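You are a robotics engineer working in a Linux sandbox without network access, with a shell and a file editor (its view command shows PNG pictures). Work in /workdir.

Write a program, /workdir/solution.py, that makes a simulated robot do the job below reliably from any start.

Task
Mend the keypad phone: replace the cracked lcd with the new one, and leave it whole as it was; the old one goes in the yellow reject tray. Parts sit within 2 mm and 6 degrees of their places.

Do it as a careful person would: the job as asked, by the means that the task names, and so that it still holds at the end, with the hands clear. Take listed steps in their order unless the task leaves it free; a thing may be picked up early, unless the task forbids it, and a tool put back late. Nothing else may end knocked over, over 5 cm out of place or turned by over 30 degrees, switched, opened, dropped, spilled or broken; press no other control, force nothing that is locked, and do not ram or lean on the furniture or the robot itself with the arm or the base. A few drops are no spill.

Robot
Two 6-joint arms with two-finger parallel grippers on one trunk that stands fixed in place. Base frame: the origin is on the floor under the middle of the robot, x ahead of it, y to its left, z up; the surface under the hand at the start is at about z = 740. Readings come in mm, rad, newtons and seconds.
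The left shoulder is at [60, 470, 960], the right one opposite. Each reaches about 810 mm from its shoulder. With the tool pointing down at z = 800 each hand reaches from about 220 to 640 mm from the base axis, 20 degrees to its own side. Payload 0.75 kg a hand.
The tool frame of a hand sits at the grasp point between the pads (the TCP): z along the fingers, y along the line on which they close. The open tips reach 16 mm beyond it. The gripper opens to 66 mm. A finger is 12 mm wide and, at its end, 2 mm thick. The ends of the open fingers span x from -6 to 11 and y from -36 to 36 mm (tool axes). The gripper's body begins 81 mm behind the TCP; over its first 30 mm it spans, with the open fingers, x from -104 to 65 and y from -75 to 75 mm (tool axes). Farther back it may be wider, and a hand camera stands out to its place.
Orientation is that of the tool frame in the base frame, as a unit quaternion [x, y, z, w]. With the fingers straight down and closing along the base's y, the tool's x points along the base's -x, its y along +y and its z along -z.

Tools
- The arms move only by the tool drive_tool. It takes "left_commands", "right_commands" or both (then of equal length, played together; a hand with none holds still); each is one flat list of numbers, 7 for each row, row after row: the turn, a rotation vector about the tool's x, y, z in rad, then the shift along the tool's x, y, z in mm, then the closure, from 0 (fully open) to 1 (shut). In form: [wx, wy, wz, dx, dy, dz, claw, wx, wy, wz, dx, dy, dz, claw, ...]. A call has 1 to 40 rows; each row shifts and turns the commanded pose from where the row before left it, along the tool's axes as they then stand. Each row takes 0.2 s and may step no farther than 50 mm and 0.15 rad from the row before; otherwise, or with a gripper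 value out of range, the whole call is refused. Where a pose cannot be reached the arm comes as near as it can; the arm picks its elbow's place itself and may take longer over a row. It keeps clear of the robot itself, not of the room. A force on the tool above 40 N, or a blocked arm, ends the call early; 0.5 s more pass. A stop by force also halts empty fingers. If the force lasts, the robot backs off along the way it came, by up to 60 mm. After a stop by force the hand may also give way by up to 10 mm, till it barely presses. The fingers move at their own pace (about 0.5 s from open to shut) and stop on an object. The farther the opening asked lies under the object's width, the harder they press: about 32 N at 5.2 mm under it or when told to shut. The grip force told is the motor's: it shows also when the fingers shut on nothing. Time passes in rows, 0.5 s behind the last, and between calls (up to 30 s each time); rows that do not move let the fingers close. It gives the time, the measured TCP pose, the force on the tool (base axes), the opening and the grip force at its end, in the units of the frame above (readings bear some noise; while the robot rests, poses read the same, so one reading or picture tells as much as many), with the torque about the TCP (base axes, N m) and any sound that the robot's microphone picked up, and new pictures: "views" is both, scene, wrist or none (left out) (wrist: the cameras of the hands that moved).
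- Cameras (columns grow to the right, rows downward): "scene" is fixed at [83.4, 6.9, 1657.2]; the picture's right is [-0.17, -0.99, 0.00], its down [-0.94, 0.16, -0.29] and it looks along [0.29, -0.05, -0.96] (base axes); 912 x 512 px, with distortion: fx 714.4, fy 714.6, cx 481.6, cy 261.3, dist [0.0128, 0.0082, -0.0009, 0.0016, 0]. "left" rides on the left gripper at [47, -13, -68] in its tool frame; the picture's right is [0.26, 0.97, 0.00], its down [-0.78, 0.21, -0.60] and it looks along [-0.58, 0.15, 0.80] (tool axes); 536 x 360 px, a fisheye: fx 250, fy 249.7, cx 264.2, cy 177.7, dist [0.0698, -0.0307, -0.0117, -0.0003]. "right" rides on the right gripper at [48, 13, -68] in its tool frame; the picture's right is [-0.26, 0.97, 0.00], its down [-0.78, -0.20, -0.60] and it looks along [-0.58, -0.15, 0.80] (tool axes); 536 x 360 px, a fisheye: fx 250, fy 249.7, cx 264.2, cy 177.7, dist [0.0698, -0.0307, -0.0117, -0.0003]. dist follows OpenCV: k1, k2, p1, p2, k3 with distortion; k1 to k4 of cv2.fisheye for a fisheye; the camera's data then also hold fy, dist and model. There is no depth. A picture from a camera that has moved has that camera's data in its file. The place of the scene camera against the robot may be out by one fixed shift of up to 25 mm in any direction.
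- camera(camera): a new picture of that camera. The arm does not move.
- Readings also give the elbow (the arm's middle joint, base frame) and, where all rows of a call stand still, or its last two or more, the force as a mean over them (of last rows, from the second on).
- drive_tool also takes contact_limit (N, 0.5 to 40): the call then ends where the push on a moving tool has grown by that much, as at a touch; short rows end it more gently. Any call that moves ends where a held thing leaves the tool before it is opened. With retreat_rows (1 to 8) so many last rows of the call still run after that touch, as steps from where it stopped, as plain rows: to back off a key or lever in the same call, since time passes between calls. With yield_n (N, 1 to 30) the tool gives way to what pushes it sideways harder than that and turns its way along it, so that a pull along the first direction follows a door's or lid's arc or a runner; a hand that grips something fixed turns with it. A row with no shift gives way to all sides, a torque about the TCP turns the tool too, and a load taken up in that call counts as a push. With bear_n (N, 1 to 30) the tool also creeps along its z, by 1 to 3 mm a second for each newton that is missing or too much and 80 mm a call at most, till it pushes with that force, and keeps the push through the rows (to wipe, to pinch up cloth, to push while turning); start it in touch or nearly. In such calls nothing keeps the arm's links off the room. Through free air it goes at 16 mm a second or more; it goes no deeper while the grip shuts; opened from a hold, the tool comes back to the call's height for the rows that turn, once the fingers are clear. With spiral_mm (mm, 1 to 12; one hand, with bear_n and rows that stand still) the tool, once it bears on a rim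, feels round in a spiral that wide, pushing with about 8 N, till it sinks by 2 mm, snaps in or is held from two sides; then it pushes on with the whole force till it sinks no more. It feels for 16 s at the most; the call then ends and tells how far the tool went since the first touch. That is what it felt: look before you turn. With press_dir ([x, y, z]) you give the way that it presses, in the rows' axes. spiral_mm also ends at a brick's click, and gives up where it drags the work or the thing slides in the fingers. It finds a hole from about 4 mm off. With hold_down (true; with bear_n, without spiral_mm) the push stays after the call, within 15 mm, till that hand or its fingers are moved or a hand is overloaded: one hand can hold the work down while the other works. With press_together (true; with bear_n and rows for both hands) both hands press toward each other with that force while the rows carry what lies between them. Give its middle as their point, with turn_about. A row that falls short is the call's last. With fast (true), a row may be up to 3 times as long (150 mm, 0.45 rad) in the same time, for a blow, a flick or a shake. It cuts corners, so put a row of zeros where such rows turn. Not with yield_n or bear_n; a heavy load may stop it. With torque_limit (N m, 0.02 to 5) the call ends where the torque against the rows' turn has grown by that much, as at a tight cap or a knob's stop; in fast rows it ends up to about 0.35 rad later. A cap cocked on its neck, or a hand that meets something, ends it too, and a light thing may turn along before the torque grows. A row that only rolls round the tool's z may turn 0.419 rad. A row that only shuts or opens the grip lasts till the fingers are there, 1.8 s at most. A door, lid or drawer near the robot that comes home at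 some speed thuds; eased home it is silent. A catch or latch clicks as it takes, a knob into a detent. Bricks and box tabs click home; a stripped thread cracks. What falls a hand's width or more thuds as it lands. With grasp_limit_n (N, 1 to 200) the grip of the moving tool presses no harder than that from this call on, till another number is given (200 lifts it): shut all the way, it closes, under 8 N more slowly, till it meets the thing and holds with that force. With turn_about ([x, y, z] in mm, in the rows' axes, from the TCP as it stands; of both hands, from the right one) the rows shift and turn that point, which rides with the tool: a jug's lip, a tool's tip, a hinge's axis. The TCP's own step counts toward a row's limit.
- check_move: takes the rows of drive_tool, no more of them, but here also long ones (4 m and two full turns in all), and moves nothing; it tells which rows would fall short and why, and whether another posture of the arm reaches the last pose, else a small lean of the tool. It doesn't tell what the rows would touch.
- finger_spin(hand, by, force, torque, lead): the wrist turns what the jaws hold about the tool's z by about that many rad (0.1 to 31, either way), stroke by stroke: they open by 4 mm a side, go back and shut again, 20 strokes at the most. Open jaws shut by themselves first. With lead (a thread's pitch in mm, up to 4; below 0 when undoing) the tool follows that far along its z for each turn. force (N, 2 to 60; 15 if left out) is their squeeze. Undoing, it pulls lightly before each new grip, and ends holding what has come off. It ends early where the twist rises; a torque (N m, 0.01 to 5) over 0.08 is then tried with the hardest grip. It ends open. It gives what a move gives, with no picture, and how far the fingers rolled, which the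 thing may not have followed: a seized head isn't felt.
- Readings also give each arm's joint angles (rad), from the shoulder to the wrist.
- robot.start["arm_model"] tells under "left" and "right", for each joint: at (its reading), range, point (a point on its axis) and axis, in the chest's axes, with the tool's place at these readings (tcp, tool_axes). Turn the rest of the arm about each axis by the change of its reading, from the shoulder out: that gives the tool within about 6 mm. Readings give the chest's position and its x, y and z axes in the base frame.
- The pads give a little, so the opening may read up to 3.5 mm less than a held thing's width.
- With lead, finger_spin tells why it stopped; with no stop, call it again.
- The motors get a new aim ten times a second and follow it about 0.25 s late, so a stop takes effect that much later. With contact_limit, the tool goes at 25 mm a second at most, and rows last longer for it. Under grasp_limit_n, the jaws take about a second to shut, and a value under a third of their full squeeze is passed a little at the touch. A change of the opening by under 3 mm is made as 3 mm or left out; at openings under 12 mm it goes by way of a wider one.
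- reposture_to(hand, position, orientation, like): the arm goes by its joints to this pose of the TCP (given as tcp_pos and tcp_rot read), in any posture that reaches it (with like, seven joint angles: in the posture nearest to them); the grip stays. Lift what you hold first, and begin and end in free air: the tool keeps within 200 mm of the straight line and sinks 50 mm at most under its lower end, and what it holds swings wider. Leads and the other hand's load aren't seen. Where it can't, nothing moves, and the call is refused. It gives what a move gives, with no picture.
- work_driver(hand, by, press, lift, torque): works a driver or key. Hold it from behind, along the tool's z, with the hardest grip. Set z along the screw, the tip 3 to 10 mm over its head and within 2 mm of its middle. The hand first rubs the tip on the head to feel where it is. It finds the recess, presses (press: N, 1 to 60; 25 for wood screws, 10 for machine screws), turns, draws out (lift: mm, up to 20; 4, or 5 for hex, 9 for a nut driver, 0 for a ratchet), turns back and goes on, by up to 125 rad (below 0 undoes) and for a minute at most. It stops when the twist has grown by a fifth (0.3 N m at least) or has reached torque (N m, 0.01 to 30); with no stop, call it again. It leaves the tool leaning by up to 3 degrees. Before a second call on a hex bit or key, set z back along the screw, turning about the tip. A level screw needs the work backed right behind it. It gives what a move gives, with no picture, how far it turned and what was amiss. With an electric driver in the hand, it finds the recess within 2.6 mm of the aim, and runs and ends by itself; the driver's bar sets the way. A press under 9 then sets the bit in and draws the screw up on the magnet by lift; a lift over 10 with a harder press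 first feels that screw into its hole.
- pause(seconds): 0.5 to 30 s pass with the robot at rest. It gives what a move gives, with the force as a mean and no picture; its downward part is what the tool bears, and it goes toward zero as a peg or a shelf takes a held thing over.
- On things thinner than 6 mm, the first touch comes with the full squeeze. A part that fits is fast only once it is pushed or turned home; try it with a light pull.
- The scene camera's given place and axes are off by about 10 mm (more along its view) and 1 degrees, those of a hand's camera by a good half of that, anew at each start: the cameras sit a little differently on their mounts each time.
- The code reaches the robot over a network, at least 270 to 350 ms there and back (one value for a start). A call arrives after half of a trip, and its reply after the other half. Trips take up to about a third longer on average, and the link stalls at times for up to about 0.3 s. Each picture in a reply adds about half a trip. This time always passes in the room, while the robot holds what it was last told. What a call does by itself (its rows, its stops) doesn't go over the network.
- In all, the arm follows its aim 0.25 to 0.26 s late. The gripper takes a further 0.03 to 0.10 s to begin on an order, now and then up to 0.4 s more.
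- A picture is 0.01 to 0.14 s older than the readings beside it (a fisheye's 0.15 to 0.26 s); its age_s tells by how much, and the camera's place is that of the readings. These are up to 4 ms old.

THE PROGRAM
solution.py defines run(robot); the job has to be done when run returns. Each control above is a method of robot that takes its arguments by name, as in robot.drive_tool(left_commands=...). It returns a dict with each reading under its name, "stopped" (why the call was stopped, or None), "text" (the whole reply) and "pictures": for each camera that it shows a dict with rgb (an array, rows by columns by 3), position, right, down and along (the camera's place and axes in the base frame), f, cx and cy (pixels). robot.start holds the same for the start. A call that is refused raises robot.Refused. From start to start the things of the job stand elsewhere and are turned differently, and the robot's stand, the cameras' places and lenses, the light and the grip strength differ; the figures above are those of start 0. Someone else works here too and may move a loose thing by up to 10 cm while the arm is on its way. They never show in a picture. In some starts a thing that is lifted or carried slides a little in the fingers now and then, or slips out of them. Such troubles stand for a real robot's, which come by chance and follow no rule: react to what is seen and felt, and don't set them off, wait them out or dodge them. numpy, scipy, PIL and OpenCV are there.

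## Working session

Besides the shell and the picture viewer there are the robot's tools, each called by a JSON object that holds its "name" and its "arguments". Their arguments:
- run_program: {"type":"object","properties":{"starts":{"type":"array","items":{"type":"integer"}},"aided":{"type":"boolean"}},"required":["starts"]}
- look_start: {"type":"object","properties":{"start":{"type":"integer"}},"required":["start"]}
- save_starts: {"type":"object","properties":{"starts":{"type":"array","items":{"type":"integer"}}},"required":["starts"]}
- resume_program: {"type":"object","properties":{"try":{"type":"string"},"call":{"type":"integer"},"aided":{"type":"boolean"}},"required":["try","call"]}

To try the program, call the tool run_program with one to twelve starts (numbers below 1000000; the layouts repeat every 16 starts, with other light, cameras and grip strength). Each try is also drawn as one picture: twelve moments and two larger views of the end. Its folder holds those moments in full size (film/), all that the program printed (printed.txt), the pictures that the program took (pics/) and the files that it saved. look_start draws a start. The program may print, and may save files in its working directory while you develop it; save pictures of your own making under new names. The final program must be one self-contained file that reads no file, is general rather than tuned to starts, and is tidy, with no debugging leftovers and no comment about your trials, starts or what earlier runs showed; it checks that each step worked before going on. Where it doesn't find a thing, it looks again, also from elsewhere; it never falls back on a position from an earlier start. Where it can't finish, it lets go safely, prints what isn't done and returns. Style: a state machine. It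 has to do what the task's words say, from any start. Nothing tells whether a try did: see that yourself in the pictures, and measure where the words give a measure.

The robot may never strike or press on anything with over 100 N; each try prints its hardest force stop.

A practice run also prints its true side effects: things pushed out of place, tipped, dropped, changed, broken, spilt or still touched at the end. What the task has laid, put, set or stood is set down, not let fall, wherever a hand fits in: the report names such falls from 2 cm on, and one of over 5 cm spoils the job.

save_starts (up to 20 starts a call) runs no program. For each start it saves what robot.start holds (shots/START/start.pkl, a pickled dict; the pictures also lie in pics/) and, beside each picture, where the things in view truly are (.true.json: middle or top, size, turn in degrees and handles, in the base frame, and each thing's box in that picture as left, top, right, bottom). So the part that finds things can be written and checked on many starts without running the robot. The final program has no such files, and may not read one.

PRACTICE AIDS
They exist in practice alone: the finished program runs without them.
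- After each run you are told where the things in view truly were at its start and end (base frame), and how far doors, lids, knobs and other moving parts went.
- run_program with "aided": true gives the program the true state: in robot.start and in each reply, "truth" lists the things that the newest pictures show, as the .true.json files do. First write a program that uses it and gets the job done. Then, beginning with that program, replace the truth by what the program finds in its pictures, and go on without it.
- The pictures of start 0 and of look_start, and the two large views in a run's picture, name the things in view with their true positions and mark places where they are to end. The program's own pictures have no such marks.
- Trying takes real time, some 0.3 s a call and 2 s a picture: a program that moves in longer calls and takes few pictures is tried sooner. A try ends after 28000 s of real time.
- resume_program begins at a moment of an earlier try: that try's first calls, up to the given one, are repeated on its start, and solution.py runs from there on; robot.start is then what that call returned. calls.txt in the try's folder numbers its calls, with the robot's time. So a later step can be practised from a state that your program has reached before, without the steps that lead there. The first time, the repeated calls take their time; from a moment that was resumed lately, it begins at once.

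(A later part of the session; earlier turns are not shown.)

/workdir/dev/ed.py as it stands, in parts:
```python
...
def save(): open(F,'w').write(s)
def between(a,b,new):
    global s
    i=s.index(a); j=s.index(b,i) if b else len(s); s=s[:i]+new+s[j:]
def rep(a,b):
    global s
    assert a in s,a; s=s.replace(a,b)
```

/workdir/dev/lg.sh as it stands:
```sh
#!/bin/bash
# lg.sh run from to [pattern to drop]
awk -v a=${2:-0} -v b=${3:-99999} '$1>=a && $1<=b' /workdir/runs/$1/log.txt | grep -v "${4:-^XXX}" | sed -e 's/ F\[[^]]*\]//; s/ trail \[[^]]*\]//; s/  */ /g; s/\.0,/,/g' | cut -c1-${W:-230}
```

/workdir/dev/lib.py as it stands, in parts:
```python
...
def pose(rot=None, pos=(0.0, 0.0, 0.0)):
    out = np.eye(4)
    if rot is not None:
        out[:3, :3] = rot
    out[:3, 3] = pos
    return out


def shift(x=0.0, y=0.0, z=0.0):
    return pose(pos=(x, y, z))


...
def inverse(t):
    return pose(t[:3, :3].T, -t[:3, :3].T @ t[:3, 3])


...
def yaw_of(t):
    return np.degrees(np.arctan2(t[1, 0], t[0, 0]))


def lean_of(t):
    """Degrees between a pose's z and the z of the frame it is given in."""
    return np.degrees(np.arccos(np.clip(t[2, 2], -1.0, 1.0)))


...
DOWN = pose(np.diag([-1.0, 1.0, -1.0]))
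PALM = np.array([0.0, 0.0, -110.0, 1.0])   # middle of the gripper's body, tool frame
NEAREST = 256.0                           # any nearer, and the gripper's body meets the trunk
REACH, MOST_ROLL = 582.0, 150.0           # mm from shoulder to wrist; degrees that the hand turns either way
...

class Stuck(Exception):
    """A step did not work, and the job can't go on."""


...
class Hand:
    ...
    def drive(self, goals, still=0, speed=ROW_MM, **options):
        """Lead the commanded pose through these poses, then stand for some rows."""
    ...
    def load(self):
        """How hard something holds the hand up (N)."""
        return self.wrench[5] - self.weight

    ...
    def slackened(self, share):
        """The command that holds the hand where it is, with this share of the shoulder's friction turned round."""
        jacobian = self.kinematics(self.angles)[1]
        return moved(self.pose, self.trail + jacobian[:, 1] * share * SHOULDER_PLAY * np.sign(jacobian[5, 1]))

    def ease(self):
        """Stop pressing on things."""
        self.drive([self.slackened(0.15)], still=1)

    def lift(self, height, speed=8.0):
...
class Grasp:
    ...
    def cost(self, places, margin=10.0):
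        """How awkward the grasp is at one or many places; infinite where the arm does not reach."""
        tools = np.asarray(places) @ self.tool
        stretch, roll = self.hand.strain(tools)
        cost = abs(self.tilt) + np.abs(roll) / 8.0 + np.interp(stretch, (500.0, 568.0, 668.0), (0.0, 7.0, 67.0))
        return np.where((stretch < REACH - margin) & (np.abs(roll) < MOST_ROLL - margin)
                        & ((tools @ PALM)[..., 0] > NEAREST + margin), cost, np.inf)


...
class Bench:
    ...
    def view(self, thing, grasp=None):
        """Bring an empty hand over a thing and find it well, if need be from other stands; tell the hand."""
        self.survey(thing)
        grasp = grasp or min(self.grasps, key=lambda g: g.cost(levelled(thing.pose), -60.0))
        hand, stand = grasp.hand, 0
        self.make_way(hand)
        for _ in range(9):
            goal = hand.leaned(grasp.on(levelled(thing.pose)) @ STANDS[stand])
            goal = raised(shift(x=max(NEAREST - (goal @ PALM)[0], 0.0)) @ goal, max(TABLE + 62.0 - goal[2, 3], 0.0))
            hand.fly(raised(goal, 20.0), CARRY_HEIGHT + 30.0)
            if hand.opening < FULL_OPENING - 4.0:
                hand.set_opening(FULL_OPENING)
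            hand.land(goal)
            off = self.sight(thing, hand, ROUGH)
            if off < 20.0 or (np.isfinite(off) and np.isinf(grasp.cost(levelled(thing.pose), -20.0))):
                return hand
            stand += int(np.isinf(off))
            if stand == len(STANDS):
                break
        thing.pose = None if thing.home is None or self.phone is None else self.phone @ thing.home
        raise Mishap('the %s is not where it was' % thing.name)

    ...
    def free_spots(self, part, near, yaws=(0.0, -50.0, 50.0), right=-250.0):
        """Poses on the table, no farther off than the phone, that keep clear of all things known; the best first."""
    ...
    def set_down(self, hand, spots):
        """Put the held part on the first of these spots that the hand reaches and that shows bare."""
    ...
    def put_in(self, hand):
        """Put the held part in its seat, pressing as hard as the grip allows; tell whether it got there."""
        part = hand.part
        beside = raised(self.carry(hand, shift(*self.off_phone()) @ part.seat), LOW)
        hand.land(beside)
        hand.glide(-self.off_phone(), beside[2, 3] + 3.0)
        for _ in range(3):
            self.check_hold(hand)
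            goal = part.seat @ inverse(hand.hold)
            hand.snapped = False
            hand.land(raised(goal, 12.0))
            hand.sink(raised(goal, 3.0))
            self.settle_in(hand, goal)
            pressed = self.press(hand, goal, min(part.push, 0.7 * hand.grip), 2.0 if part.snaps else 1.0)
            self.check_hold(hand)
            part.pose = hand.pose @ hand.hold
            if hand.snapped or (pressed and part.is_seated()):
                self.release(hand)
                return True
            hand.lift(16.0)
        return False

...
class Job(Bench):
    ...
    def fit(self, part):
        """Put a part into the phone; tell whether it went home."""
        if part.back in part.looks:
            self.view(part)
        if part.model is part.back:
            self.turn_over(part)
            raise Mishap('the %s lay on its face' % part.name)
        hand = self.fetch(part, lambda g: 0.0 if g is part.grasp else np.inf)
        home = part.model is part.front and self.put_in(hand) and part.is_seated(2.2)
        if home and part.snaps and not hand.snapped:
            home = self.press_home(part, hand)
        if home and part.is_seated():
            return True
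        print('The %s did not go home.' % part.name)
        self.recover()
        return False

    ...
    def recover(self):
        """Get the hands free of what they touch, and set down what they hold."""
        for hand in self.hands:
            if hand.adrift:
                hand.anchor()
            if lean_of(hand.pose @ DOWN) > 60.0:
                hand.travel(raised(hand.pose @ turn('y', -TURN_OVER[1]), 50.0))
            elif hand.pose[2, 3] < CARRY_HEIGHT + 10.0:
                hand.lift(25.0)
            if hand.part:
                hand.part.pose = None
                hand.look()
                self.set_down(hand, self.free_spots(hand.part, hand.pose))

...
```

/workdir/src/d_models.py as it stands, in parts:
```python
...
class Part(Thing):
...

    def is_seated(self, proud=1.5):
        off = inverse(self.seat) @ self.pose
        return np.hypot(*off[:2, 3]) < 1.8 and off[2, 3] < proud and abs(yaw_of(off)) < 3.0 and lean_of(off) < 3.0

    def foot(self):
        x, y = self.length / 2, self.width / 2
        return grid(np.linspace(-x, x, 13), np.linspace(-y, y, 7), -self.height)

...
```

View /workdir/pics/m.png

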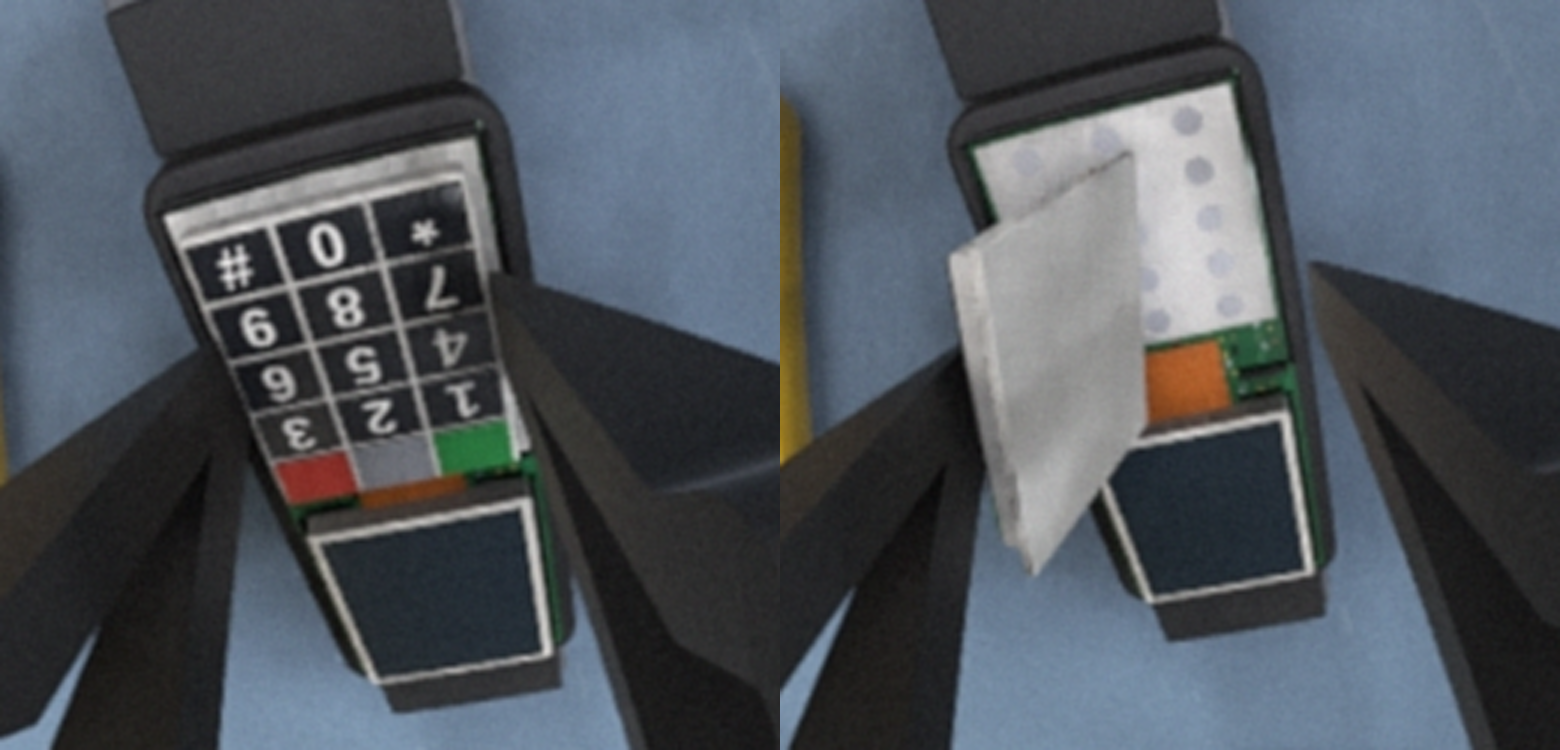

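```bash
cd /workdir; python3 - <<'E'
exec(open('/workdir/dev/ed.py').read()); load('d_models.py')
between("    def is_seated(self","    def foot(self)",'''    def is_seated(self, proud, aside=3.0):
        off = inverse(self.seat) @ self.pose
        return np.hypot(*off[:2, 3]) < aside and off[2, 3] < proud and abs(yaw_of(off)) < 3.0 and lean_of(off) < 4.0

''')
save()
load('e_hand.py')
rep('''PALM = np.array([0.0, 0.0, -110.0, 1.0])   # middle of the gripper's body, tool frame
''','''PALM = np.array([[0.0, 0.0, -110.0, 1.0], [-32.0, 0.0, -110.0, 1.0]]).T   # core of the gripper's body, tool frame
''')
rep('''class Stuck(Exception):''','''def trunk_room(tools):
    """For one or many tool poses: how much nearer to the trunk the hand could come."""
    return (tools @ PALM)[..., 0, :].min(-1) - NEAREST


class Stuck(Exception):''')
rep('''        self.drive([self.slackened(0.15)], still=1)
''','''        for share in (0.15, 0.35, 0.55):
            self.drive([self.slackened(share)], still=1)
            if self.load() < 1.0:
                return
''')
rep('''& ((tools @ PALM)[..., 0] > NEAREST + margin), cost''','''& (trunk_room(tools) > margin), cost''')
save()
load('f_job.py')
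rep("max(NEAREST - (goal @ PALM)[0], 0.0)","max(-trunk_room(goal), 0.0)")
rep("(pressed and part.is_seated()):","(pressed and part.is_seated(1.5, 1.8)):")
rep("        if home and part.is_seated():","        if home and (hand.snapped or part.is_seated(1.5)):")
rep('''                self.set_down(hand, self.free_spots(hand.part, hand.pose))''','''                self.set_down(hand, self.free_spots(hand.part, shift(self.phone[0, 3] - 70.0, hand.pose[1, 3])))''')
save()
E
grep -n "PALM\|is_seated" src/*.py dev/*.py | grep -v lib.py; awk 'length>120' src/*.py; ./mk.sh; sed -n 1,20p src/e_hand.py
```

```text
src/d_models.py:192:    def is_seated(self, proud, aside=3.0):
src/e_hand.py:8:PALM = np.array([[0.0, 0.0, -110.0, 1.0], [-32.0, 0.0, -110.0, 1.0]]).T   # core of the gripper's body, tool frame
src/e_hand.py:43:    return (tools @ PALM)[..., 0, :].min(-1) - NEAREST
src/f_job.py:466:            if hand.snapped or (pressed and part.is_seated(1.5, 1.8)):
src/f_job.py:482:        return np.isfinite(self.sight(part, hand)) and (hand.snapped or (pressed and part.is_seated(0.4)))
src/f_job.py:598:        home = part.model is part.front and self.put_in(hand) and part.is_seated(2.2)
src/f_job.py:601:        if home and (hand.snapped or part.is_seated(1.5)):
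# ------------------------------------------------------------------ the hands

FULL_OPENING = 66.0
TIP = np.array([3.6, 0.0, 16.0])          # middle of the fingers' ends, tool frame
TIP_WIDTH = 10.0
WRIST = np.array([0.0, 0.0, -200.0, 1.0])  # where the wrist's axes meet, tool frame
DOWN = pose(np.diag([-1.0, 1.0, -1.0]))
PALM = np.array([[0.0, 0.0, -110.0, 1.0], [-32.0, 0.0, -110.0, 1.0]]).T   # core of the gripper's body, tool frame
NEAREST = 256.0                           # any nearer, and the gripper's body meets the trunk
REACH, MOST_ROLL = 582.0, 150.0           # mm from shoulder to wrist; degrees that the hand turns either way
JOINTS = [0, 1, 3, 4, 5, 6]
ROW_MM, ROW_RAD = 30.0, 0.12
MOST_CALLS = 2000
BLOCKED = 4.5                             # N of load that tell that something is in the way
FREE_AIR = TABLE + 80.0                   # above this height of the TCP, the fingers touch nothing
SHOULDER_PLAY = 0.030                     # rad of command that friction takes when the shoulder turns round


def finger_edges(opening):
    """The outline of the two fingers' ends, as the hand's camera sees it (tool frame)."""
```

```bash
cd /workdir; ls -t dev | head -30; cat dev/drops.py; grep -l turning_spots dev/*.py
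```

```text
lib.py
seatstat.py
t46.py
near.py
trace.py
t45.py
t44.py
t43.py
t42.py
t41.py
drops.py
t40.py
sum.sh
z6.py
t29.py
z5.py
z4.py
inphone.pkl
z3.py
z2.py
b3.py
b2.py
b1.py
z1.py
sh.py
ed.py
t31.py
lg.sh
t30.py
t28.py

# ===== development only: let go of each carried part once, at the holder's edge, to exercise the recovery
_glide=Hand.glide; _dropped=set(); _rng=None
def _dglide(h,step,z):
    global _rng
    if _rng is None: _rng=np.random.default_rng(int(abs(h.pose[1,3])*1000))
    key=(h.part.name,step[0]>0)
    if key not in _dropped:
        _dropped.add(key); d=_rng.uniform(26,40)
        _glide(h,step*((1-d/60) if step[0]>0 else d/60),z); part,h.part=h.part,None; part.has_fallen(h.pose@h.hold)
        h.look(); a=tt(part.name); h.set_opening(66.0); h.look(); log('DROPPED',part.name,a,'->',tt(part.name))
        raise Mishap('test drop')
    _glide(h,step,z)
Hand.glide=_dglide
dev/lib.py
dev/t43.py
```

```bash
cd /workdir; cat dev/t43.py; cd dev; python3 t43.py 2>&1 | tail -40
```

```text
from off import *
import json,glob,time
class Rb: pass
for s in range(16):
    rb=Rb(); rb.start=pickle.load(open(f'/workdir/shots/{s}/start.pkl','rb')); B=Job(rb)
    T={}
    for f in glob.glob(f'/workdir/shots/{s}/**/*.true.json',recursive=True):
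        j=json.load(open(f))
        for t in (j if isinstance(j,list) else j.get('things',j.get('truth',[]))): T[t['name']]=t
    if not all(k in T for k in('fascia','reject tray','new lcd')): print(s,'missing',list(T)); continue
    P=lambda n,z:lying(*T[n]['centre'][:2],z,T[n]['yaw'])
    B.phone=P('fascia',774); B.tray.pose=P('reject tray',762); B.new.pose=P('new lcd',757)
    for p in (B.fascia,B.mat):
        p.pose=B.phone@p.home; g=min(B.grasps,key=lambda g:g.cost(p.pose,-20.))
        sp=B.free_spots(p,shift(B.phone[0,3]-70,np.sign(g.hand.shoulder[1])*190)); p.pose=sp[np.isfinite(g.cost(sp,14.))][0]
    out=[]
    for p,gone in ((B.new,[]),(B.mat,[B.new]),(B.fascia,[B.new,B.mat])):
        for q in gone: q.pose=B.phone
        keep=p.pose; p.pose=shift(-65)@B.phone; t0=time.time(); h,sp=B.turning_spots(p)
        out.append(f"{p.name[:3]} {h.side[0]} n{len(sp)} "+(f"{f1(sp[0][:2,3])} {yaw_of(sp[0]):.0f} h{B.headroom(p,sp[:1])[0]:.0f}" if len(sp) else '')); p.pose=keep
    print(s,f1(B.phone[:2,3]),' | '.join(out),'%.1fs'%(time.time()-t0))
0 [376.0 30.0] new r n36 [360.0 -330.0] 90 h0 | key l n26 [368.0 280.0] -90 h0 | fas l n33 [368.0 210.0] -90 h0 0.2s
1 [376.0 80.0] new r n44 [368.0 -210.0] 90 h0 | key r n42 [368.0 -210.0] 90 h0 | fas l n31 [368.0 260.0] -90 h0 0.2s
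2 [376.0 -20.0] new r n12 [344.0 -390.0] 90 h0 | key r n25 [344.0 -390.0] 90 h0 | fas l n40 [352.0 160.0] -90 h0 0.2s
3 [376.0 130.0] new l n38 [368.0 280.0] -90 h0 | key l n38 [368.0 280.0] -90 h0 | fas l n35 [368.0 310.0] -90 h0 0.2s
4 [426.0 -20.0] new r n144 [362.0 -310.0] 90 h0 | key r n189 [362.0 -320.0] 90 h0 | fas r n219 [362.0 -340.0] 90 h0 0.3s
5 [426.0 80.0] new l n107 [370.0 300.0] -90 h0 | key l n131 [418.0 230.0] -90 h0 | fas l n279 [338.0 120.0] -90 h0 0.4s
6 [376.0 30.0] new l n33 [360.0 180.0] -90 h0 | key l n33 [360.0 180.0] -90 h0 | fas l n33 [368.0 210.0] -90 h0 0.2s
7 [426.0 30.0] new l n113 [370.0 250.0] -90 h0 | key l n162 [418.0 180.0] -90 h0 | fas l n284 [338.0 80.0] -90 h0 0.4s
8 [376.0 30.0] new r n40 [368.0 -260.0] 90 h0 | key r n39 [376.0 -260.0] 90 h0 | fas l n33 [368.0 210.0] -90 h0 0.2s
9 [376.0 80.0] new l n35 [368.0 230.0] -90 h0 | key l n34 [368.0 230.0] -90 h0 | fas l n31 [368.0 260.0] -90 h0 0.2s
10 [476.0 80.0] new l n250 [412.0 300.0] -90 h0 | key l n295 [468.0 230.0] -90 h0 | fas l n600 [364.0 100.0] -90 h0 0.5s
11 [426.0 -20.0] new r n112 [362.0 -330.0] 90 h0 | key r n147 [362.0 -330.0] 90 h0 | fas r n228 [298.0 -60.0] 90 h0 0.4s
12 [426.0 -70.0] new r n256 [418.0 -290.0] 90 h0 | key r n245 [418.0 -290.0] 90 h0 | fas r n421 [314.0 -70.0] 90 h0 0.4s
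13 [376.0 -70.0] new r n30 [360.0 -350.0] 90 h0 | key r n29 [360.0 -350.0] 90 h0 | fas r n21 [360.0 -380.0] 90 h0 0.2s
14 [376.0 -20.0] new r n67 [368.0 -280.0] 90 h0 | key r n67 [368.0 -280.0] 90 h0 | fas r n76 [368.0 -200.0] 90 h0 0.2s
15 [426.0 -70.0] new r n113 [402.0 -360.0] 90 h0 | key r n109 [410.0 -360.0] 90 h0 | fas r n154 [386.0 -400.0] 90 h0 0.4s
```

{"name": "run_program", "arguments": {"starts": [70,71,72,73,74,75,76,77,78,79,80,81]}}

```text
start 70: the program ran to its end; ended at 536 s after 320 calls; force stops 0; side effects: none; picture: runs/047_start70/film.png
truly, at the start (base frame, mm): key mat middle [376.0, 3.0, 772.0], turned -90.0 degrees; keypad phone body middle [376.0, 30.0, 764.0], turned -90.0 degrees; new lcd middle [333.0, 262.0, 754.0], turned -126.0 degrees; fascia middle [376.0, 30.0, 770.0], turned -90.0 degrees; cracked lcd middle [376.0, 50.0, 770.0], turned -90.0 degrees; yellow reject tray top [346.0, -138.0, 744.0], turned -99.0 degrees; spares board middle [337.0, 267.0, 746.0], turned -126.0 degrees; reject tray middle [346.0, -138.0, 751.0], turned -99.0 degrees; keypad leaflet middle [593.0, 45.0, 873.0], turned -97.0 degrees
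truly, at the end (base frame, mm): key mat middle [376.0, 3.0, 772.0], turned -90.0 degrees; keypad phone body middle [376.0, 30.0, 764.0], turned -90.0 degrees; new lcd middle [376.0, 50.0, 770.0], turned -90.0 degrees; fascia middle [376.0, 30.0, 770.0], turned -90.0 degrees; cracked lcd middle [350.0, -144.0, 746.0], turned -144.0 degrees; yellow reject tray top [346.0, -137.0, 744.0], turned -99.0 degrees; black test lead middle [268.0, -520.0, 742.0]; black test plug middle [395.0, -470.0, 745.0], turned -90.0 degrees; spares board middle [337.0, 267.0, 746.0], turned -126.0 degrees; black test plug middle [395.0, -570.0, 745.0], turned -90.0 degrees; supply switch middle [536.0, -553.0, 817.0], slid to 0.0 (shut 0.0, open 14.0); reject tray middle [346.0, -137.0, 751.0], turned -99.0 degrees
truly, parts that move: supply switch slides from 0 (shut) to 14 (open) mm: 0 at the start, 0 to 0 on the way, 0 at the end
The phone is mended.

start 71: the program ran to its end; ended at 2119 s after 706 calls; force stops 0; side effects: none; picture: runs/047_start71/film.png
truly, at the start (base frame, mm): key mat middle [426.0, 3.0, 772.0], turned -90.0 degrees; keypad phone body middle [426.0, 30.0, 764.0], turned -90.0 degrees; new lcd middle [345.0, 238.0, 754.0], turned -110.0 degrees; fascia middle [426.0, 30.0, 770.0], turned -90.0 degrees; cracked lcd middle [426.0, 50.0, 770.0], turned -90.0 degrees; yellow reject tray top [383.0, -204.0, 744.0], turned -94.0 degrees; reject tray middle [383.0, -204.0, 751.0], turned -94.0 degrees; spares board middle [347.0, 245.0, 746.0], turned -110.0 degrees; keypad leaflet middle [657.0, 33.0, 873.0], turned -78.0 degrees; black test plug middle [445.0, -470.0, 745.0], turned -90.0 degrees
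truly, at the end (base frame, mm): key mat middle [295.0, -215.0, 744.0], turned -100.0 degrees; keypad phone body middle [426.0, 30.0, 764.0], turned -90.0 degrees; new lcd middle [345.0, 238.0, 754.0], turned -110.0 degrees; fascia middle [323.0, 114.0, 743.0], turned -89.0 degrees; cracked lcd middle [389.0, -217.0, 746.0], turned -147.0 degrees; yellow reject tray top [383.0, -203.0, 744.0], turned -94.0 degrees; black test lead middle [318.0, -520.0, 742.0]; spares board middle [347.0, 245.0, 746.0], turned -110.0 degrees; black test plug middle [445.0, -470.0, 745.0], turned -90.0 degrees; reject tray middle [383.0, -203.0, 751.0], turned -94.0 degrees; supply switch middle [586.0, -553.0, 817.0], slid to 0.0 (shut 0.0, open 14.0)
truly, parts that move: supply switch slides from 0 (shut) to 14 (open) mm: 0 at the start, 0 to 0 on the way, 0 at the end
While trying to put the cracked LCD in the tray: the cracked LCD is not where it was.
While trying to put the cracked LCD in the tray: the cracked LCD was not found.
While trying to put the cracked LCD in the tray: the cracked LCD was not found.
While trying to put the cracked LCD in the tray: the cracked LCD was not found.
While trying to put the cracked LCD in the tray: the cracked LCD was not found.
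While trying to put the cracked LCD in the tray: the cracked LCD was not found.
While trying to put the cracked LCD in the tray: the cracked LCD was not found.
While trying to put the cracked LCD in the tray: the cracked LCD was not found.
While trying to put the cracked LCD in the tray: the cracked LCD was not found.
While trying to put the cracked LCD in the tray: the cracked LCD was not found.
While trying to put the cracked LCD in the tray: the cracked LCD was not found.
While trying to put the cracked LCD in the tray: the cracked LCD was not found.
While trying to put the cracked LCD in the tray: the cracked LCD was not found.
While trying to put the cracked LCD in the tray: the cracked LCD was not found.
While trying to put the cracked LCD in the tray: the cracked LCD was not found.
While trying to put the cracked LCD in the tray: the cracked LCD was not found.
Not done: put the cracked LCD in the tray; fit the new LCD; fit the key mat; fit the fascia.

start 72: the program ran to its end; ended at 509 s after 303 calls; force stops 0; side effects: none; picture: runs/047_start72/film.png
truly, at the start (base frame, mm): key mat middle [376.0, 3.0, 772.0], turned -90.0 degrees; keypad phone body middle [376.0, 30.0, 764.0], turned -90.0 degrees; new lcd middle [320.0, 155.0, 754.0], turned -97.0 degrees; fascia middle [376.0, 30.0, 770.0], turned -90.0 degrees; cracked lcd middle [376.0, 50.0, 770.0], turned -90.0 degrees; yellow reject tray top [345.0, -155.0, 744.0], turned -71.0 degrees; reject tray middle [345.0, -155.0, 751.0], turned -71.0 degrees; spares board middle [321.0, 162.0, 746.0], turned -97.0 degrees; keypad leaflet middle [604.0, 71.0, 873.0], turned -81.0 degrees
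truly, at the end (base frame, mm): key mat middle [376.0, 3.0, 772.0], turned -90.0 degrees; keypad phone body middle [376.0, 30.0, 764.0], turned -90.0 degrees; new lcd middle [376.0, 50.0, 770.0], turned -90.0 degrees; fascia middle [376.0, 30.0, 770.0], turned -90.0 degrees; cracked lcd middle [338.0, -151.0, 746.0], turned -131.0 degrees; yellow reject tray top [346.0, -155.0, 744.0], turned -71.0 degrees; black test lead middle [268.0, -520.0, 742.0]; black test plug middle [395.0, -470.0, 745.0], turned -90.0 degrees; black test plug middle [395.0, -570.0, 745.0], turned -90.0 degrees; supply switch middle [536.0, -553.0, 817.0], slid to 0.0 (shut 0.0, open 14.0); spares board middle [321.0, 162.0, 746.0], turned -97.0 degrees; reject tray middle [346.0, -155.0, 751.0], turned -71.0 degrees
truly, parts that move: supply switch slides from 0 (shut) to 14 (open) mm: 0 at the start, 0 to 0 on the way, 0 at the end
While trying to fit the fascia: the fascia slipped out of the fingers.
The phone is mended.

start 73: the program ran to its end; ended at 579 s after 354 calls; force stops 0; side effects: none; picture: runs/047_start73/film.png
truly, at the start (base frame, mm): key mat middle [376.0, 54.0, 772.0], turned -90.0 degrees; keypad phone body middle [376.0, 80.0, 764.0], turned -90.0 degrees; new lcd middle [323.0, 258.0, 754.0], turned -74.0 degrees; fascia middle [376.0, 80.0, 770.0], turned -90.0 degrees; cracked lcd middle [376.0, 100.0, 770.0], turned -90.0 degrees; yellow reject tray top [342.0, -118.0, 744.0], turned -74.0 degrees; spares board middle [321.0, 265.0, 746.0], turned -74.0 degrees; reject tray middle [342.0, -118.0, 751.0], turned -74.0 degrees
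truly, at the end (base frame, mm): key mat middle [376.0, 53.0, 772.0], turned -90.0 degrees; keypad phone body middle [376.0, 80.0, 764.0], turned -90.0 degrees; new lcd middle [376.0, 100.0, 770.0], turned -90.0 degrees; fascia middle [376.0, 80.0, 770.0], turned -90.0 degrees; cracked lcd middle [344.0, -121.0, 746.0], turned -68.0 degrees; yellow reject tray top [342.0, -119.0, 744.0], turned -74.0 degrees; black test lead middle [268.0, -470.0, 742.0]; black test plug middle [395.0, -420.0, 745.0], turned -90.0 degrees; black test plug middle [395.0, -520.0, 745.0], turned -90.0 degrees; spares board middle [321.0, 265.0, 746.0], turned -74.0 degrees; supply switch middle [536.0, -503.0, 817.0], slid to 0.0 (shut 0.0, open 14.0); reject tray middle [342.0, -119.0, 751.0], turned -74.0 degrees
truly, parts that move: supply switch slides from 0 (shut) to 14 (open) mm: 0 at the start, 0 to 0 on the way, 0 at the end
While trying to fit the fascia: the fascia has moved.
While trying to fit the fascia: the fascia lay where it was hard to reach.
While trying to fit the fascia: the fascia lay where it was hard to reach.
The phone is mended.

start 74: the program ran to its end; ended at 541 s after 307 calls; force stops 0; side effects: none; picture: runs/047_start74/film.png
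truly, at the start (base frame, mm): key mat middle [476.0, 53.0, 772.0], turned -90.0 degrees; keypad phone body middle [476.0, 80.0, 764.0], turned -90.0 degrees; new lcd middle [567.0, 301.0, 754.0], turned -102.0 degrees; fascia middle [476.0, 80.0, 770.0], turned -90.0 degrees; cracked lcd middle [476.0, 100.0, 770.0], turned -90.0 degrees; yellow reject tray top [424.0, -85.0, 744.0], turned -58.0 degrees; reject tray middle [424.0, -85.0, 751.0], turned -58.0 degrees; spares board middle [568.0, 308.0, 746.0], turned -102.0 degrees
truly, at the end (base frame, mm): key mat middle [476.0, 53.0, 772.0], turned -90.0 degrees; keypad phone body middle [476.0, 80.0, 764.0], turned -90.0 degrees; new lcd middle [476.0, 100.0, 770.0], turned -90.0 degrees; fascia middle [476.0, 80.0, 770.0], turned -90.0 degrees; cracked lcd middle [424.0, -85.0, 746.0], turned -58.0 degrees; yellow reject tray top [424.0, -85.0, 744.0], turned -58.0 degrees; black test lead middle [368.0, -470.0, 742.0]; black test plug middle [495.0, -420.0, 745.0], turned -90.0 degrees; black test plug middle [495.0, -520.0, 745.0], turned -90.0 degrees
truly, parts that move: supply switch slides from 0 (shut) to 14 (open) mm: 0 at the start, 0 to 0 on the way, 0 at the end
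The phone is mended.

start 75: the program ran to its end; ended at 595 s after 334 calls; force stops 0; side effects: none; picture: runs/047_start75/film.png
truly, at the start (base frame, mm): key mat middle [426.0, -46.0, 772.0], turned -90.0 degrees; keypad phone body middle [426.0, -20.0, 764.0], turned -90.0 degrees; new lcd middle [346.0, 152.0, 754.0], turned -105.0 degrees; fascia middle [426.0, -20.0, 770.0], turned -90.0 degrees; cracked lcd middle [426.0, 0.0, 770.0], turned -90.0 degrees; yellow reject tray top [439.0, -255.0, 744.0], turned -66.0 degrees; reject tray middle [439.0, -255.0, 751.0], turned -66.0 degrees; spares board middle [348.0, 159.0, 746.0], turned -105.0 degrees; keypad leaflet middle [645.0, 73.0, 873.0], turned -82.0 degrees
truly, at the end (base frame, mm): key mat middle [426.0, -46.0, 772.0], turned -90.0 degrees; keypad phone body middle [426.0, -20.0, 764.0], turned -90.0 degrees; new lcd middle [426.0, 0.0, 770.0], turned -90.0 degrees; fascia middle [426.0, -20.0, 770.0], turned -90.0 degrees; cracked lcd middle [446.0, -266.0, 746.0], turned -158.0 degrees; yellow reject tray top [440.0, -255.0, 744.0], turned -66.0 degrees; black test lead middle [318.0, -570.0, 742.0]; black test plug middle [445.0, -520.0, 745.0], turned -90.0 degrees; reject tray middle [440.0, -255.0, 751.0], turned -66.0 degrees; black test plug middle [445.0, -620.0, 745.0], turned -90.0 degrees; spares board middle [348.0, 159.0, 746.0], turned -105.0 degrees
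truly, parts that move: supply switch slides from 0 (shut) to 14 (open) mm: 0 at the start, 0 to 0 on the way, 0 at the end
The phone is mended.

start 76: the program ran to its end; ended at 554 s after 319 calls; force stops 0; side effects: none; picture: runs/047_start76/film.png
truly, at the start (base frame, mm): key mat middle [426.0, -96.0, 772.0], turned -90.0 degrees; keypad phone body middle [426.0, -70.0, 764.0], turned -90.0 degrees; new lcd middle [500.0, 164.0, 754.0], turned -95.0 degrees; fascia middle [426.0, -70.0, 770.0], turned -90.0 degrees; cracked lcd middle [426.0, -50.0, 770.0], turned -90.0 degrees; yellow reject tray top [521.0, 7.0, 744.0], turned 101.0 degrees; spares board middle [501.0, 171.0, 746.0], turned -95.0 degrees; reject tray middle [521.0, 7.0, 751.0], turned 101.0 degrees
truly, at the end (base frame, mm): key mat middle [426.0, -97.0, 772.0], turned -90.0 degrees; keypad phone body middle [426.0, -70.0, 764.0], turned -90.0 degrees; new lcd middle [426.0, -50.0, 770.0], turned -90.0 degrees; fascia middle [426.0, -70.0, 770.0], turned -90.0 degrees; cracked lcd middle [528.0, 4.0, 746.0], turned -49.0 degrees; yellow reject tray top [522.0, 7.0, 744.0], turned 101.0 degrees; black test lead middle [318.0, -620.0, 742.0]; black test plug middle [445.0, -570.0, 745.0], turned -90.0 degrees; black test plug middle [445.0, -670.0, 745.0], turned -90.0 degrees
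truly, parts that move: supply switch slides from 0 (shut) to 14 (open) mm: 0 at the start, 0 to 0 on the way, 0 at the end
The phone is mended.

start 77: the program ran to its end; ended at 657 s after 367 calls; force stops 0; side effects: none; picture: runs/047_start77/film.png
truly, at the start (base frame, mm): key mat middle [376.0, -97.0, 772.0], turned -90.0 degrees; keypad phone body middle [376.0, -70.0, 764.0], turned -90.0 degrees; new lcd middle [398.0, 161.0, 754.0], turned -92.0 degrees; fascia middle [376.0, -70.0, 770.0], turned -90.0 degrees; cracked lcd middle [376.0, -50.0, 770.0], turned -90.0 degrees; yellow reject tray top [327.0, -244.0, 744.0], turned -83.0 degrees; reject tray middle [327.0, -244.0, 751.0], turned -83.0 degrees; spares board middle [399.0, 168.0, 746.0], turned -92.0 degrees; keypad leaflet middle [669.0, -82.0, 873.0], turned -105.0 degrees; black test plug middle [395.0, -570.0, 745.0], turned -90.0 degrees
truly, at the end (base frame, mm): key mat middle [376.0, -96.0, 772.0], turned -90.0 degrees; keypad phone body middle [376.0, -70.0, 764.0], turned -90.0 degrees; new lcd middle [376.0, -50.0, 770.0], turned -90.0 degrees; fascia middle [376.0, -70.0, 770.0], turned -90.0 degrees; cracked lcd middle [327.0, -244.0, 746.0], turned -142.0 degrees; yellow reject tray top [328.0, -244.0, 744.0], turned -83.0 degrees; black test lead middle [268.0, -620.0, 742.0]; reject tray middle [328.0, -244.0, 751.0], turned -83.0 degrees; black test plug middle [395.0, -570.0, 745.0], turned -90.0 degrees; black test plug middle [395.0, -670.0, 745.0], turned -90.0 degrees; spares board middle [399.0, 168.0, 746.0], turned -92.0 degrees; supply switch middle [536.0, -653.0, 817.0], slid to 0.0 (shut 0.0, open 14.0)
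truly, parts that move: supply switch slides from 0 (shut) to 14 (open) mm: 0 at the start, 0 to 0 on the way, 0 at the end
While trying to take the fascia off: the fascia slipped out of the fingers.
While trying to take the fascia off: the fascia was hemmed in and had to be drawn clear.
The phone is mended.

start 78: the program ran to its end; ended at 640 s after 365 calls; force stops 0; side effects: none; picture: runs/047_start78/film.png
truly, at the start (base frame, mm): key mat middle [376.0, -47.0, 772.0], turned -90.0 degrees; keypad phone body middle [376.0, -20.0, 764.0], turned -90.0 degrees; new lcd middle [374.0, 217.0, 754.0], turned -112.0 degrees; fascia middle [376.0, -20.0, 770.0], turned -90.0 degrees; cracked lcd middle [376.0, 0.0, 770.0], turned -90.0 degrees; yellow reject tray top [493.0, -56.0, 744.0], turned 64.0 degrees; reject tray middle [493.0, -56.0, 751.0], turned 64.0 degrees; spares board middle [377.0, 224.0, 746.0], turned -112.0 degrees; keypad leaflet middle [697.0, -75.0, 873.0], turned -83.0 degrees
truly, at the end (base frame, mm): key mat middle [376.0, -46.0, 772.0], turned -90.0 degrees; keypad phone body middle [376.0, -20.0, 764.0], turned -90.0 degrees; new lcd middle [376.0, 0.0, 770.0], turned -90.0 degrees; fascia middle [376.0, -20.0, 770.0], turned -90.0 degrees; cracked lcd middle [466.0, -64.0, 746.0], turned -119.0 degrees; yellow reject tray top [493.0, -56.0, 744.0], turned 64.0 degrees; black test lead middle [268.0, -570.0, 742.0]; black test plug middle [395.0, -520.0, 745.0], turned -90.0 degrees; black test plug middle [395.0, -620.0, 745.0], turned -90.0 degrees; spares board middle [377.0, 224.0, 746.0], turned -112.0 degrees; supply switch middle [536.0, -603.0, 817.0], slid to 0.0 (shut 0.0, open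 14.0)
truly, parts that move: supply switch slides from 0 (shut) to 14 (open) mm: 0 at the start, 0 to 0 on the way, 0 at the end
While trying to put the cracked LCD in the tray: the cracked LCD slipped out of the fingers.
While trying to put the cracked LCD in the tray: the cracked LCD slipped out of the fingers.
While trying to put the cracked LCD in the tray: the right arm was stopped on its way.
While trying to put the cracked LCD in the tray: the cracked LCD slipped out of the fingers.
While trying to fit the key mat: the key mat slipped out of the fingers.
The phone is mended.

start 79: the program ran to its end; ended at 538 s after 332 calls; force stops 0; side effects: none; picture: runs/047_start79/film.png
truly, at the start (base frame, mm): key mat middle [426.0, -97.0, 772.0], turned -90.0 degrees; keypad phone body middle [426.0, -70.0, 764.0], turned -90.0 degrees; new lcd middle [364.0, 53.0, 754.0], turned -105.0 degrees; fascia middle [426.0, -70.0, 770.0], turned -90.0 degrees; cracked lcd middle [426.0, -50.0, 770.0], turned -90.0 degrees; yellow reject tray top [376.0, -258.0, 744.0], turned -78.0 degrees; reject tray middle [376.0, -258.0, 751.0], turned -78.0 degrees; spares board middle [366.0, 60.0, 746.0], turned -105.0 degrees; keypad leaflet middle [753.0, -145.0, 873.0], turned -94.0 degrees
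truly, at the end (base frame, mm): key mat middle [426.0, -96.0, 772.0], turned -90.0 degrees; keypad phone body middle [426.0, -70.0, 764.0], turned -90.0 degrees; new lcd middle [426.0, -50.0, 770.0], turned -90.0 degrees; fascia middle [426.0, -70.0, 770.0], turned -90.0 degrees; cracked lcd middle [370.0, -252.0, 746.0], turned -137.0 degrees; yellow reject tray top [376.0, -257.0, 744.0], turned -78.0 degrees; black test lead middle [318.0, -620.0, 742.0]; reject tray middle [376.0, -257.0, 751.0], turned -78.0 degrees; black test plug middle [445.0, -570.0, 745.0], turned -90.0 degrees; black test plug middle [445.0, -670.0, 745.0], turned -90.0 degrees
The phone is mended.

start 80: the program ran to its end; ended at 577 s after 325 calls; force stops 0; side effects: none; picture: runs/047_start80/film.png
truly, at the start (base frame, mm): key mat middle [376.0, 3.0, 772.0], turned -90.0 degrees; keypad phone body middle [376.0, 30.0, 764.0], turned -90.0 degrees; new lcd middle [496.0, 260.0, 754.0], turned -78.0 degrees; fascia middle [376.0, 30.0, 770.0], turned -90.0 degrees; cracked lcd middle [376.0, 50.0, 770.0], turned -90.0 degrees; yellow reject tray top [366.0, -208.0, 744.0], turned -65.0 degrees; spares board middle [494.0, 267.0, 746.0], turned -78.0 degrees; reject tray middle [366.0, -208.0, 751.0], turned -65.0 degrees; keypad leaflet middle [577.0, -61.0, 873.0], turned -94.0 degrees; black test plug middle [395.0, -470.0, 745.0], turned -90.0 degrees
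truly, at the end (base frame, mm): key mat middle [376.0, 3.0, 772.0], turned -90.0 degrees; keypad phone body middle [376.0, 30.0, 764.0], turned -90.0 degrees; new lcd middle [376.0, 50.0, 770.0], turned -90.0 degrees; fascia middle [376.0, 30.0, 770.0], turned -90.0 degrees; cracked lcd middle [374.0, -209.0, 746.0], turned -141.0 degrees; yellow reject tray top [367.0, -207.0, 744.0], turned -65.0 degrees; black test lead middle [268.0, -520.0, 742.0]; black test plug middle [395.0, -470.0, 745.0], turned -90.0 degrees; black test plug middle [395.0, -570.0, 745.0], turned -90.0 degrees; reject tray middle [367.0, -207.0, 751.0], turned -65.0 degrees; supply switch middle [536.0, -553.0, 817.0], slid to 0.0 (shut 0.0, open 14.0); spares board middle [494.0, 267.0, 746.0], turned -78.0 degrees
truly, parts that move: supply switch slides from 0 (shut) to 14 (open) mm: 0 at the start, 0 to 0 on the way, 0 at the end
The phone is mended.

start 81: the program ran to its end; ended at 518 s after 302 calls; force stops 0; side effects: none; picture: runs/047_start81/film.png
truly, at the start (base frame, mm): key mat middle [376.0, 54.0, 772.0], turned -90.0 degrees; keypad phone body middle [376.0, 80.0, 764.0], turned -90.0 degrees; new lcd middle [278.0, 168.0, 754.0], turned -66.0 degrees; fascia middle [376.0, 80.0, 770.0], turned -90.0 degrees; cracked lcd middle [376.0, 100.0, 770.0], turned -90.0 degrees; yellow reject tray top [351.0, -85.0, 744.0], turned -116.0 degrees; reject tray middle [351.0, -85.0, 751.0], turned -116.0 degrees; spares board middle [275.0, 174.0, 746.0], turned -66.0 degrees; keypad leaflet middle [614.0, 11.0, 873.0], turned -84.0 degrees; black test plug middle [395.0, -420.0, 745.0], turned -90.0 degrees
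truly, at the end (base frame, mm): key mat middle [376.0, 53.0, 772.0], turned -90.0 degrees; keypad phone body middle [376.0, 80.0, 764.0], turned -90.0 degrees; new lcd middle [376.0, 100.0, 770.0], turned -90.0 degrees; fascia middle [376.0, 80.0, 770.0], turned -90.0 degrees; cracked lcd middle [352.0, -86.0, 746.0], turned -71.0 degrees; yellow reject tray top [352.0, -86.0, 744.0], turned -116.0 degrees; black test lead middle [268.0, -470.0, 742.0]; black test plug middle [395.0, -420.0, 745.0], turned -90.0 degrees; black test plug middle [395.0, -520.0, 745.0], turned -90.0 degrees; supply switch middle [536.0, -503.0, 817.0], slid to 0.0 (shut 0.0, open 14.0); spares board middle [275.0, 174.0, 746.0], turned -66.0 degrees
truly, parts that move: supply switch slides from 0 (shut) to 14 (open) mm: 0 at the start, 0 to 0 on the way, 0 at the end
While trying to fit the new LCD: the new LCD slipped out of the fingers.
The phone is mended.
```

```bash
cd /workdir; for s in 71 73 78; do dev/sum.sh 047_start$s | cut -c1-600 | head -14; done; W=200 dev/lg.sh 047_start71 100 215 'NOTHING' | grep -v '  fly\| land\| \. \[' | head -50
```

```text
== 047_start71  706 end wall 1147
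   35:fas.l-4 68:key.r-8 157:cra.r-24 
   MISHAP@210 the cracked LCD is not where it was
   
   MISHAP@243 the cracked LCD was not found S 0.62/84 S 0.44/53x L 0.61/82 S 0.60/81
   
   MISHAP@276 the cracked LCD was not found S 0.59/79 S 0.43/60x L 0.59/80 S 0.60/81
   
   MISHAP@309 the cracked LCD was not found S 0.59/80 S 0.44/61x L 0.58/78 S 0.60/81
   
   MISHAP@342 the cracked LCD was not found S 0.60/81 S 0.44/56x L 0.60/81 S 0.60/81
   
   MISHAP@375 the cracked LCD was not found S 0.60/81 S 0.43/59x L 0.60/81 S 0.60/81
   
== 047_start73  354 end wall 308
   26:fas.l0 74:key.l0 133:cra.l-20 171:new.l0 <9+7 18.6N snap [0.2 0.4 -0.8]> 227:key.l0 <6+3 8.0N [0.7 0.4 -0.2]> 267:fas.l0 
   MISHAP@270 the fascia has moved
   {271 LAYFLAT fascia [217.0 167.6 743.0] yaw 88.1 rp [0.3 -1.0]} 
   MISHAP@275 the fascia lay where it was hard to reach
   {275 LAYFLAT fascia [214.5 112.7 744.0] yaw -91.5 rp [2.2 0.9]} {278 TAKE fascia left 90 16 slant 15} 
   MISHAP@312 the fascia lay where it was hard to reach
   317:fas.l0 <5+5 17.6N snap [0.2 0.4 -0.0]>
== 047_start78  365 end wall 341
   36:fas.r0 73:key.r0 131:cra.r-12 
   MISHAP@147 the cracked LCD slipped out of the fingers
   153:cra.r-12 
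   MISHAP@166 the cracked LCD slipped out of the fingers
   
   MISHAP@167 the right arm was stopped on its way
   173:cra.r-12 
   MISHAP@186 the cracked LCD slipped out of the fingers
   202:new.l0 <6+7 17.1N snap [0.1 0.1 -0.3]> 255:key.r0 
   MISHAP@269 the key mat slipped out of the fingers
   280:key.r0 <12+3 8.6N [-0.3 0.4 -0.2]> 326:fas.r0 <2+8 18.6N snap [-0.2 0.4 0.2]>
 102 sink True r [424.5 11.5 782.7] op 47.9 miss [0.4 -0.7 0.3][-0.3 0.2 0.0] load 2.2
 103 SIGHT key mat 0.70/138 off 0.4 [426.4 9.4 769.1] yaw -84.7 rp [4.1 -1.3] tips [-0.7 -0.6 -2.8] 
 104 open 0.0 r [424.7 11.6 782.6] op 33.9 33.5
 105 lift r [425.9 13.1 804.5] op 33.9 by [1.2 1.5 21.9][0.1 -0.2 -0.1]
 106 glide r [366.5 16.6 809.1] op 33.9 by [-59.4 3.5 4.6][0.2 -0.5 0.1] zerr 4.6 
 107 HOLD key mat 0.76/149 [0.3 0.4 2.4] yaw -0.6 rp [-0.1 -0.5] 
 108 fly r [290.9 -200.9 831.9] op 33.9 goal [291.8 -203.1 761.0] floor 827 lane 293 strain [332.7 39.2]
 108 LOWER key mat [293.5 -205.1 747.2] yaw -92.6 rp [5.2 -1.3]
 115 sink True r [291.0 -205.0 766.5] op 33.9 miss [0.8 1.9 -0.5][0.2 -0.1 0.3] load 0.1
 122 touch True r [291.6 -204.6 758.0] op 33.9 part [293.3 -206.5 744.2] yaw -92.5 rp [5.2 -1.5] load 5.1
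 124 ease [0.3 0.5 -0.1][0.2 -0.1 0.0] load 0.5
 126 lift r [293.4 -203.3 779.3] op 45.9 by [1.3 0.9 21.5][0.5 -0.5 -0.1]
 127 SIGHT key mat 0.81/159 off 2.9 [295.8 -207.5 742.3] yaw -92.6 rp [3.6 -0.1] tips [-2.6 0.5 20.8] 
 127 ===== note_seat t 222.8 wall 128 cpu 20
 128 fly r [233.9 -431.4 1026.9] op 45.9 goal [230.0 -430.0 1030.0] floor 844 lane inf strain [321.3 -12.4]
 129 fly l [428.4 57.7 872.0] op 60.8 goal [430.6 58.4 877.7] floor 834 lane inf strain [565.7 -44.1]
 132 SIGHT cracked LCD 0.88/200 S 0.88/200 off 1.8 [429.3 61.6 770.3] yaw -92.7 rp [1.4 3.6] tips [-4.1 1.2 68.1] 
 135 SIGHT cracked LCD 0.93/211 off 2.1 [428.2 59.5 770.8] yaw -92.8 rp [1.1 3.1] tips [-4.6 3.2 12.3] 
 139 sink True l [425.8 55.8 784.0] op 47.9 miss [1.9 -0.6 0.6][-0.3 0.2 0.1] load -0.5
 140 SIGHT cracked LCD 0.94/212 off 0.5 [427.9 59.1 770.9] yaw -92.9 rp [1.2 3.0] tips [-1.0 -1.5 -2.8] 
 141 lift l [424.2 57.1 791.2] op 47.9 by [-1.7 1.3 7.3][0.5 0.5 0.0]
 144 sink True l [426.4 54.9 784.9] op 47.9 miss [1.0 -0.1 -0.2][-0.2 -0.2 0.1] load -1.0
 145 SIGHT cracked LCD 0.93/210 off 0.4 [427.9 58.7 770.8] yaw -93.0 rp [1.3 3.0] tips [-0.4 -0.9 -1.7] 
 146 lift l [427.0 54.7 801.1] op 47.9 by [0.5 -0.1 16.2][0.2 0.2 0.2]
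 146 ===== reject_lcd t 260.2 wall 145 cpu 21
 147 fly l [234.6 429.9 1033.9] op 47.9 goal [230.0 430.0 1030.0] floor 844 lane inf strain [327.2 13.1]
 148 fly r [425.1 29.9 866.7] op 45.9 goal [426.5 32.8 874.6] floor 834 lane inf strain [572.9 36.5]
 151 SIGHT cracked LCD 0.68/130 S 0.68/130 L 0.68/130 off 10.7 [428.2 57.1 763.3] yaw -85.8 rp [4.1 -3.2] tips [28.0 1.5 68.6] seat [2.0 0.2 -7.4] yaw 7.4 rp [2.4 -6.0] 
 152 fly r [429.9 35.0 864.3] op 65.8 goal [429.7 37.0 868.4] floor 834 lane inf strain [578.6 42.8]
 154 SIGHT cracked LCD 0.69/139 S 0.69/138 L 0.69/139 off 1.5 [428.7 56.4 764.2] yaw -86.1 rp [5.2 -3.8] tips [23.0 8.0 65.5] seat [2.7 0.8 -6.5] yaw 7.1 rp [3.5 -6.6] 
 155 fly r [428.7 23.9 845.5] op 65.8 goal [430.8 24.8 866.3] floor 834 lane inf strain [567.5 46.1]
 157 SIGHT cracked LCD 0.67/141 S 0.67/141 L 0.67/141 off 3.5 [425.5 56.8 761.1] yaw -85.4 rp [4.8 -3.3] tips [32.3 6.7 59.9] seat [2.6 -2.5 -9.6] yaw 7.8 rp [3.0 -6.1] 
 157 PICK cracked LCD right tilt -24 strain [575.1 43.0]
 160 SIGHT cracked LCD 0.75/135 off 5.0 [424.0 61.6 764.3] yaw -85.0 rp [4.7 -2.7] tips [4.8 -1.1 16.0] seat [-2.3 -4.1 -6.5] yaw 8.2 rp [2.9 -5.5] 
 164 sink True r [422.5 56.9 780.2] op 47.9 miss [0.4 2.1 0.3][0.5 -0.4 0.1] load -0.6
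 165 SIGHT cracked LCD 0.78/159 off 1.4 [422.7 62.1 764.4] yaw -84.8 rp [4.6 -2.8] tips [2.3 0.5 -0.9] seat [-2.7 -5.5 -6.5] yaw 8.4 rp [2.8 -5.5] 
 166 lift r [419.9 55.7 786.1] op 47.9 by [-2.6 -1.6 6.3][-0.6 0.7 0.0]
 170 sink True r [420.5 58.4 779.6] op 47.9 miss [1.1 1.1 1.0][0.4 -0.4 0.3] load -1.0
 171 SIGHT cracked LCD 0.73/135 off 0.2 [422.7 62.2 764.5] yaw -84.9 rp [4.6 -2.8] tips [1.1 -1.5 -1.1] seat [-2.9 -5.5 -6.3] yaw 8.3 rp [2.8 -5.6] 
 172 lift r [419.2 58.6 788.2] op 47.9 by [-1.2 0.1 8.7][-0.0 0.1 0.2]
 179 sink True r [422.0 59.6 780.3] op 47.9 miss [-0.4 0.1 0.4][0.1 0.2 -0.3] load 3.8
 180 SIGHT cracked LCD 0.77/156 off 0.4 [423.0 62.0 764.5] yaw -84.8 rp [4.7 -2.8] tips [-0.3 0.2 -0.3] seat [-2.7 -5.2 -6.3] yaw 8.4 rp [2.9 -5.5] 
 181 open 0.0 r [421.8 60.1 780.3] op 34.7 33.5
 182 !! ['heard: pop']
 182 lift r [422.3 63.2 798.3] op 34.7 by [0.5 3.1 18.0][0.1 0.3 0.1]
 183 glide r [364.1 67.0 807.5] op 34.7 by [-58.2 3.8 9.2][0.5 -0.6 0.1] zerr 9.2 
 184 HOLD cracked LCD 0.70/109 [0.4 0.2 0.2] yaw -0.2 rp [-0.2 -0.4] 
 185 fly r [389.0 -198.6 837.0] op 34.7 goal [391.7 -202.1 761.6] floor 827 lane 364 strain [347.1 8.0]
 186 SIGHT tray 1.00/57 off 7.1 [385.1 -199.5 757.7] yaw -86.7 rp [2.7 -2.5] tips [0.6 10.3 62.6] 
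 186 LOWER cracked LCD [394.8 -201.1 745.8] yaw -132.4 rp [4.8 -0.5]
```

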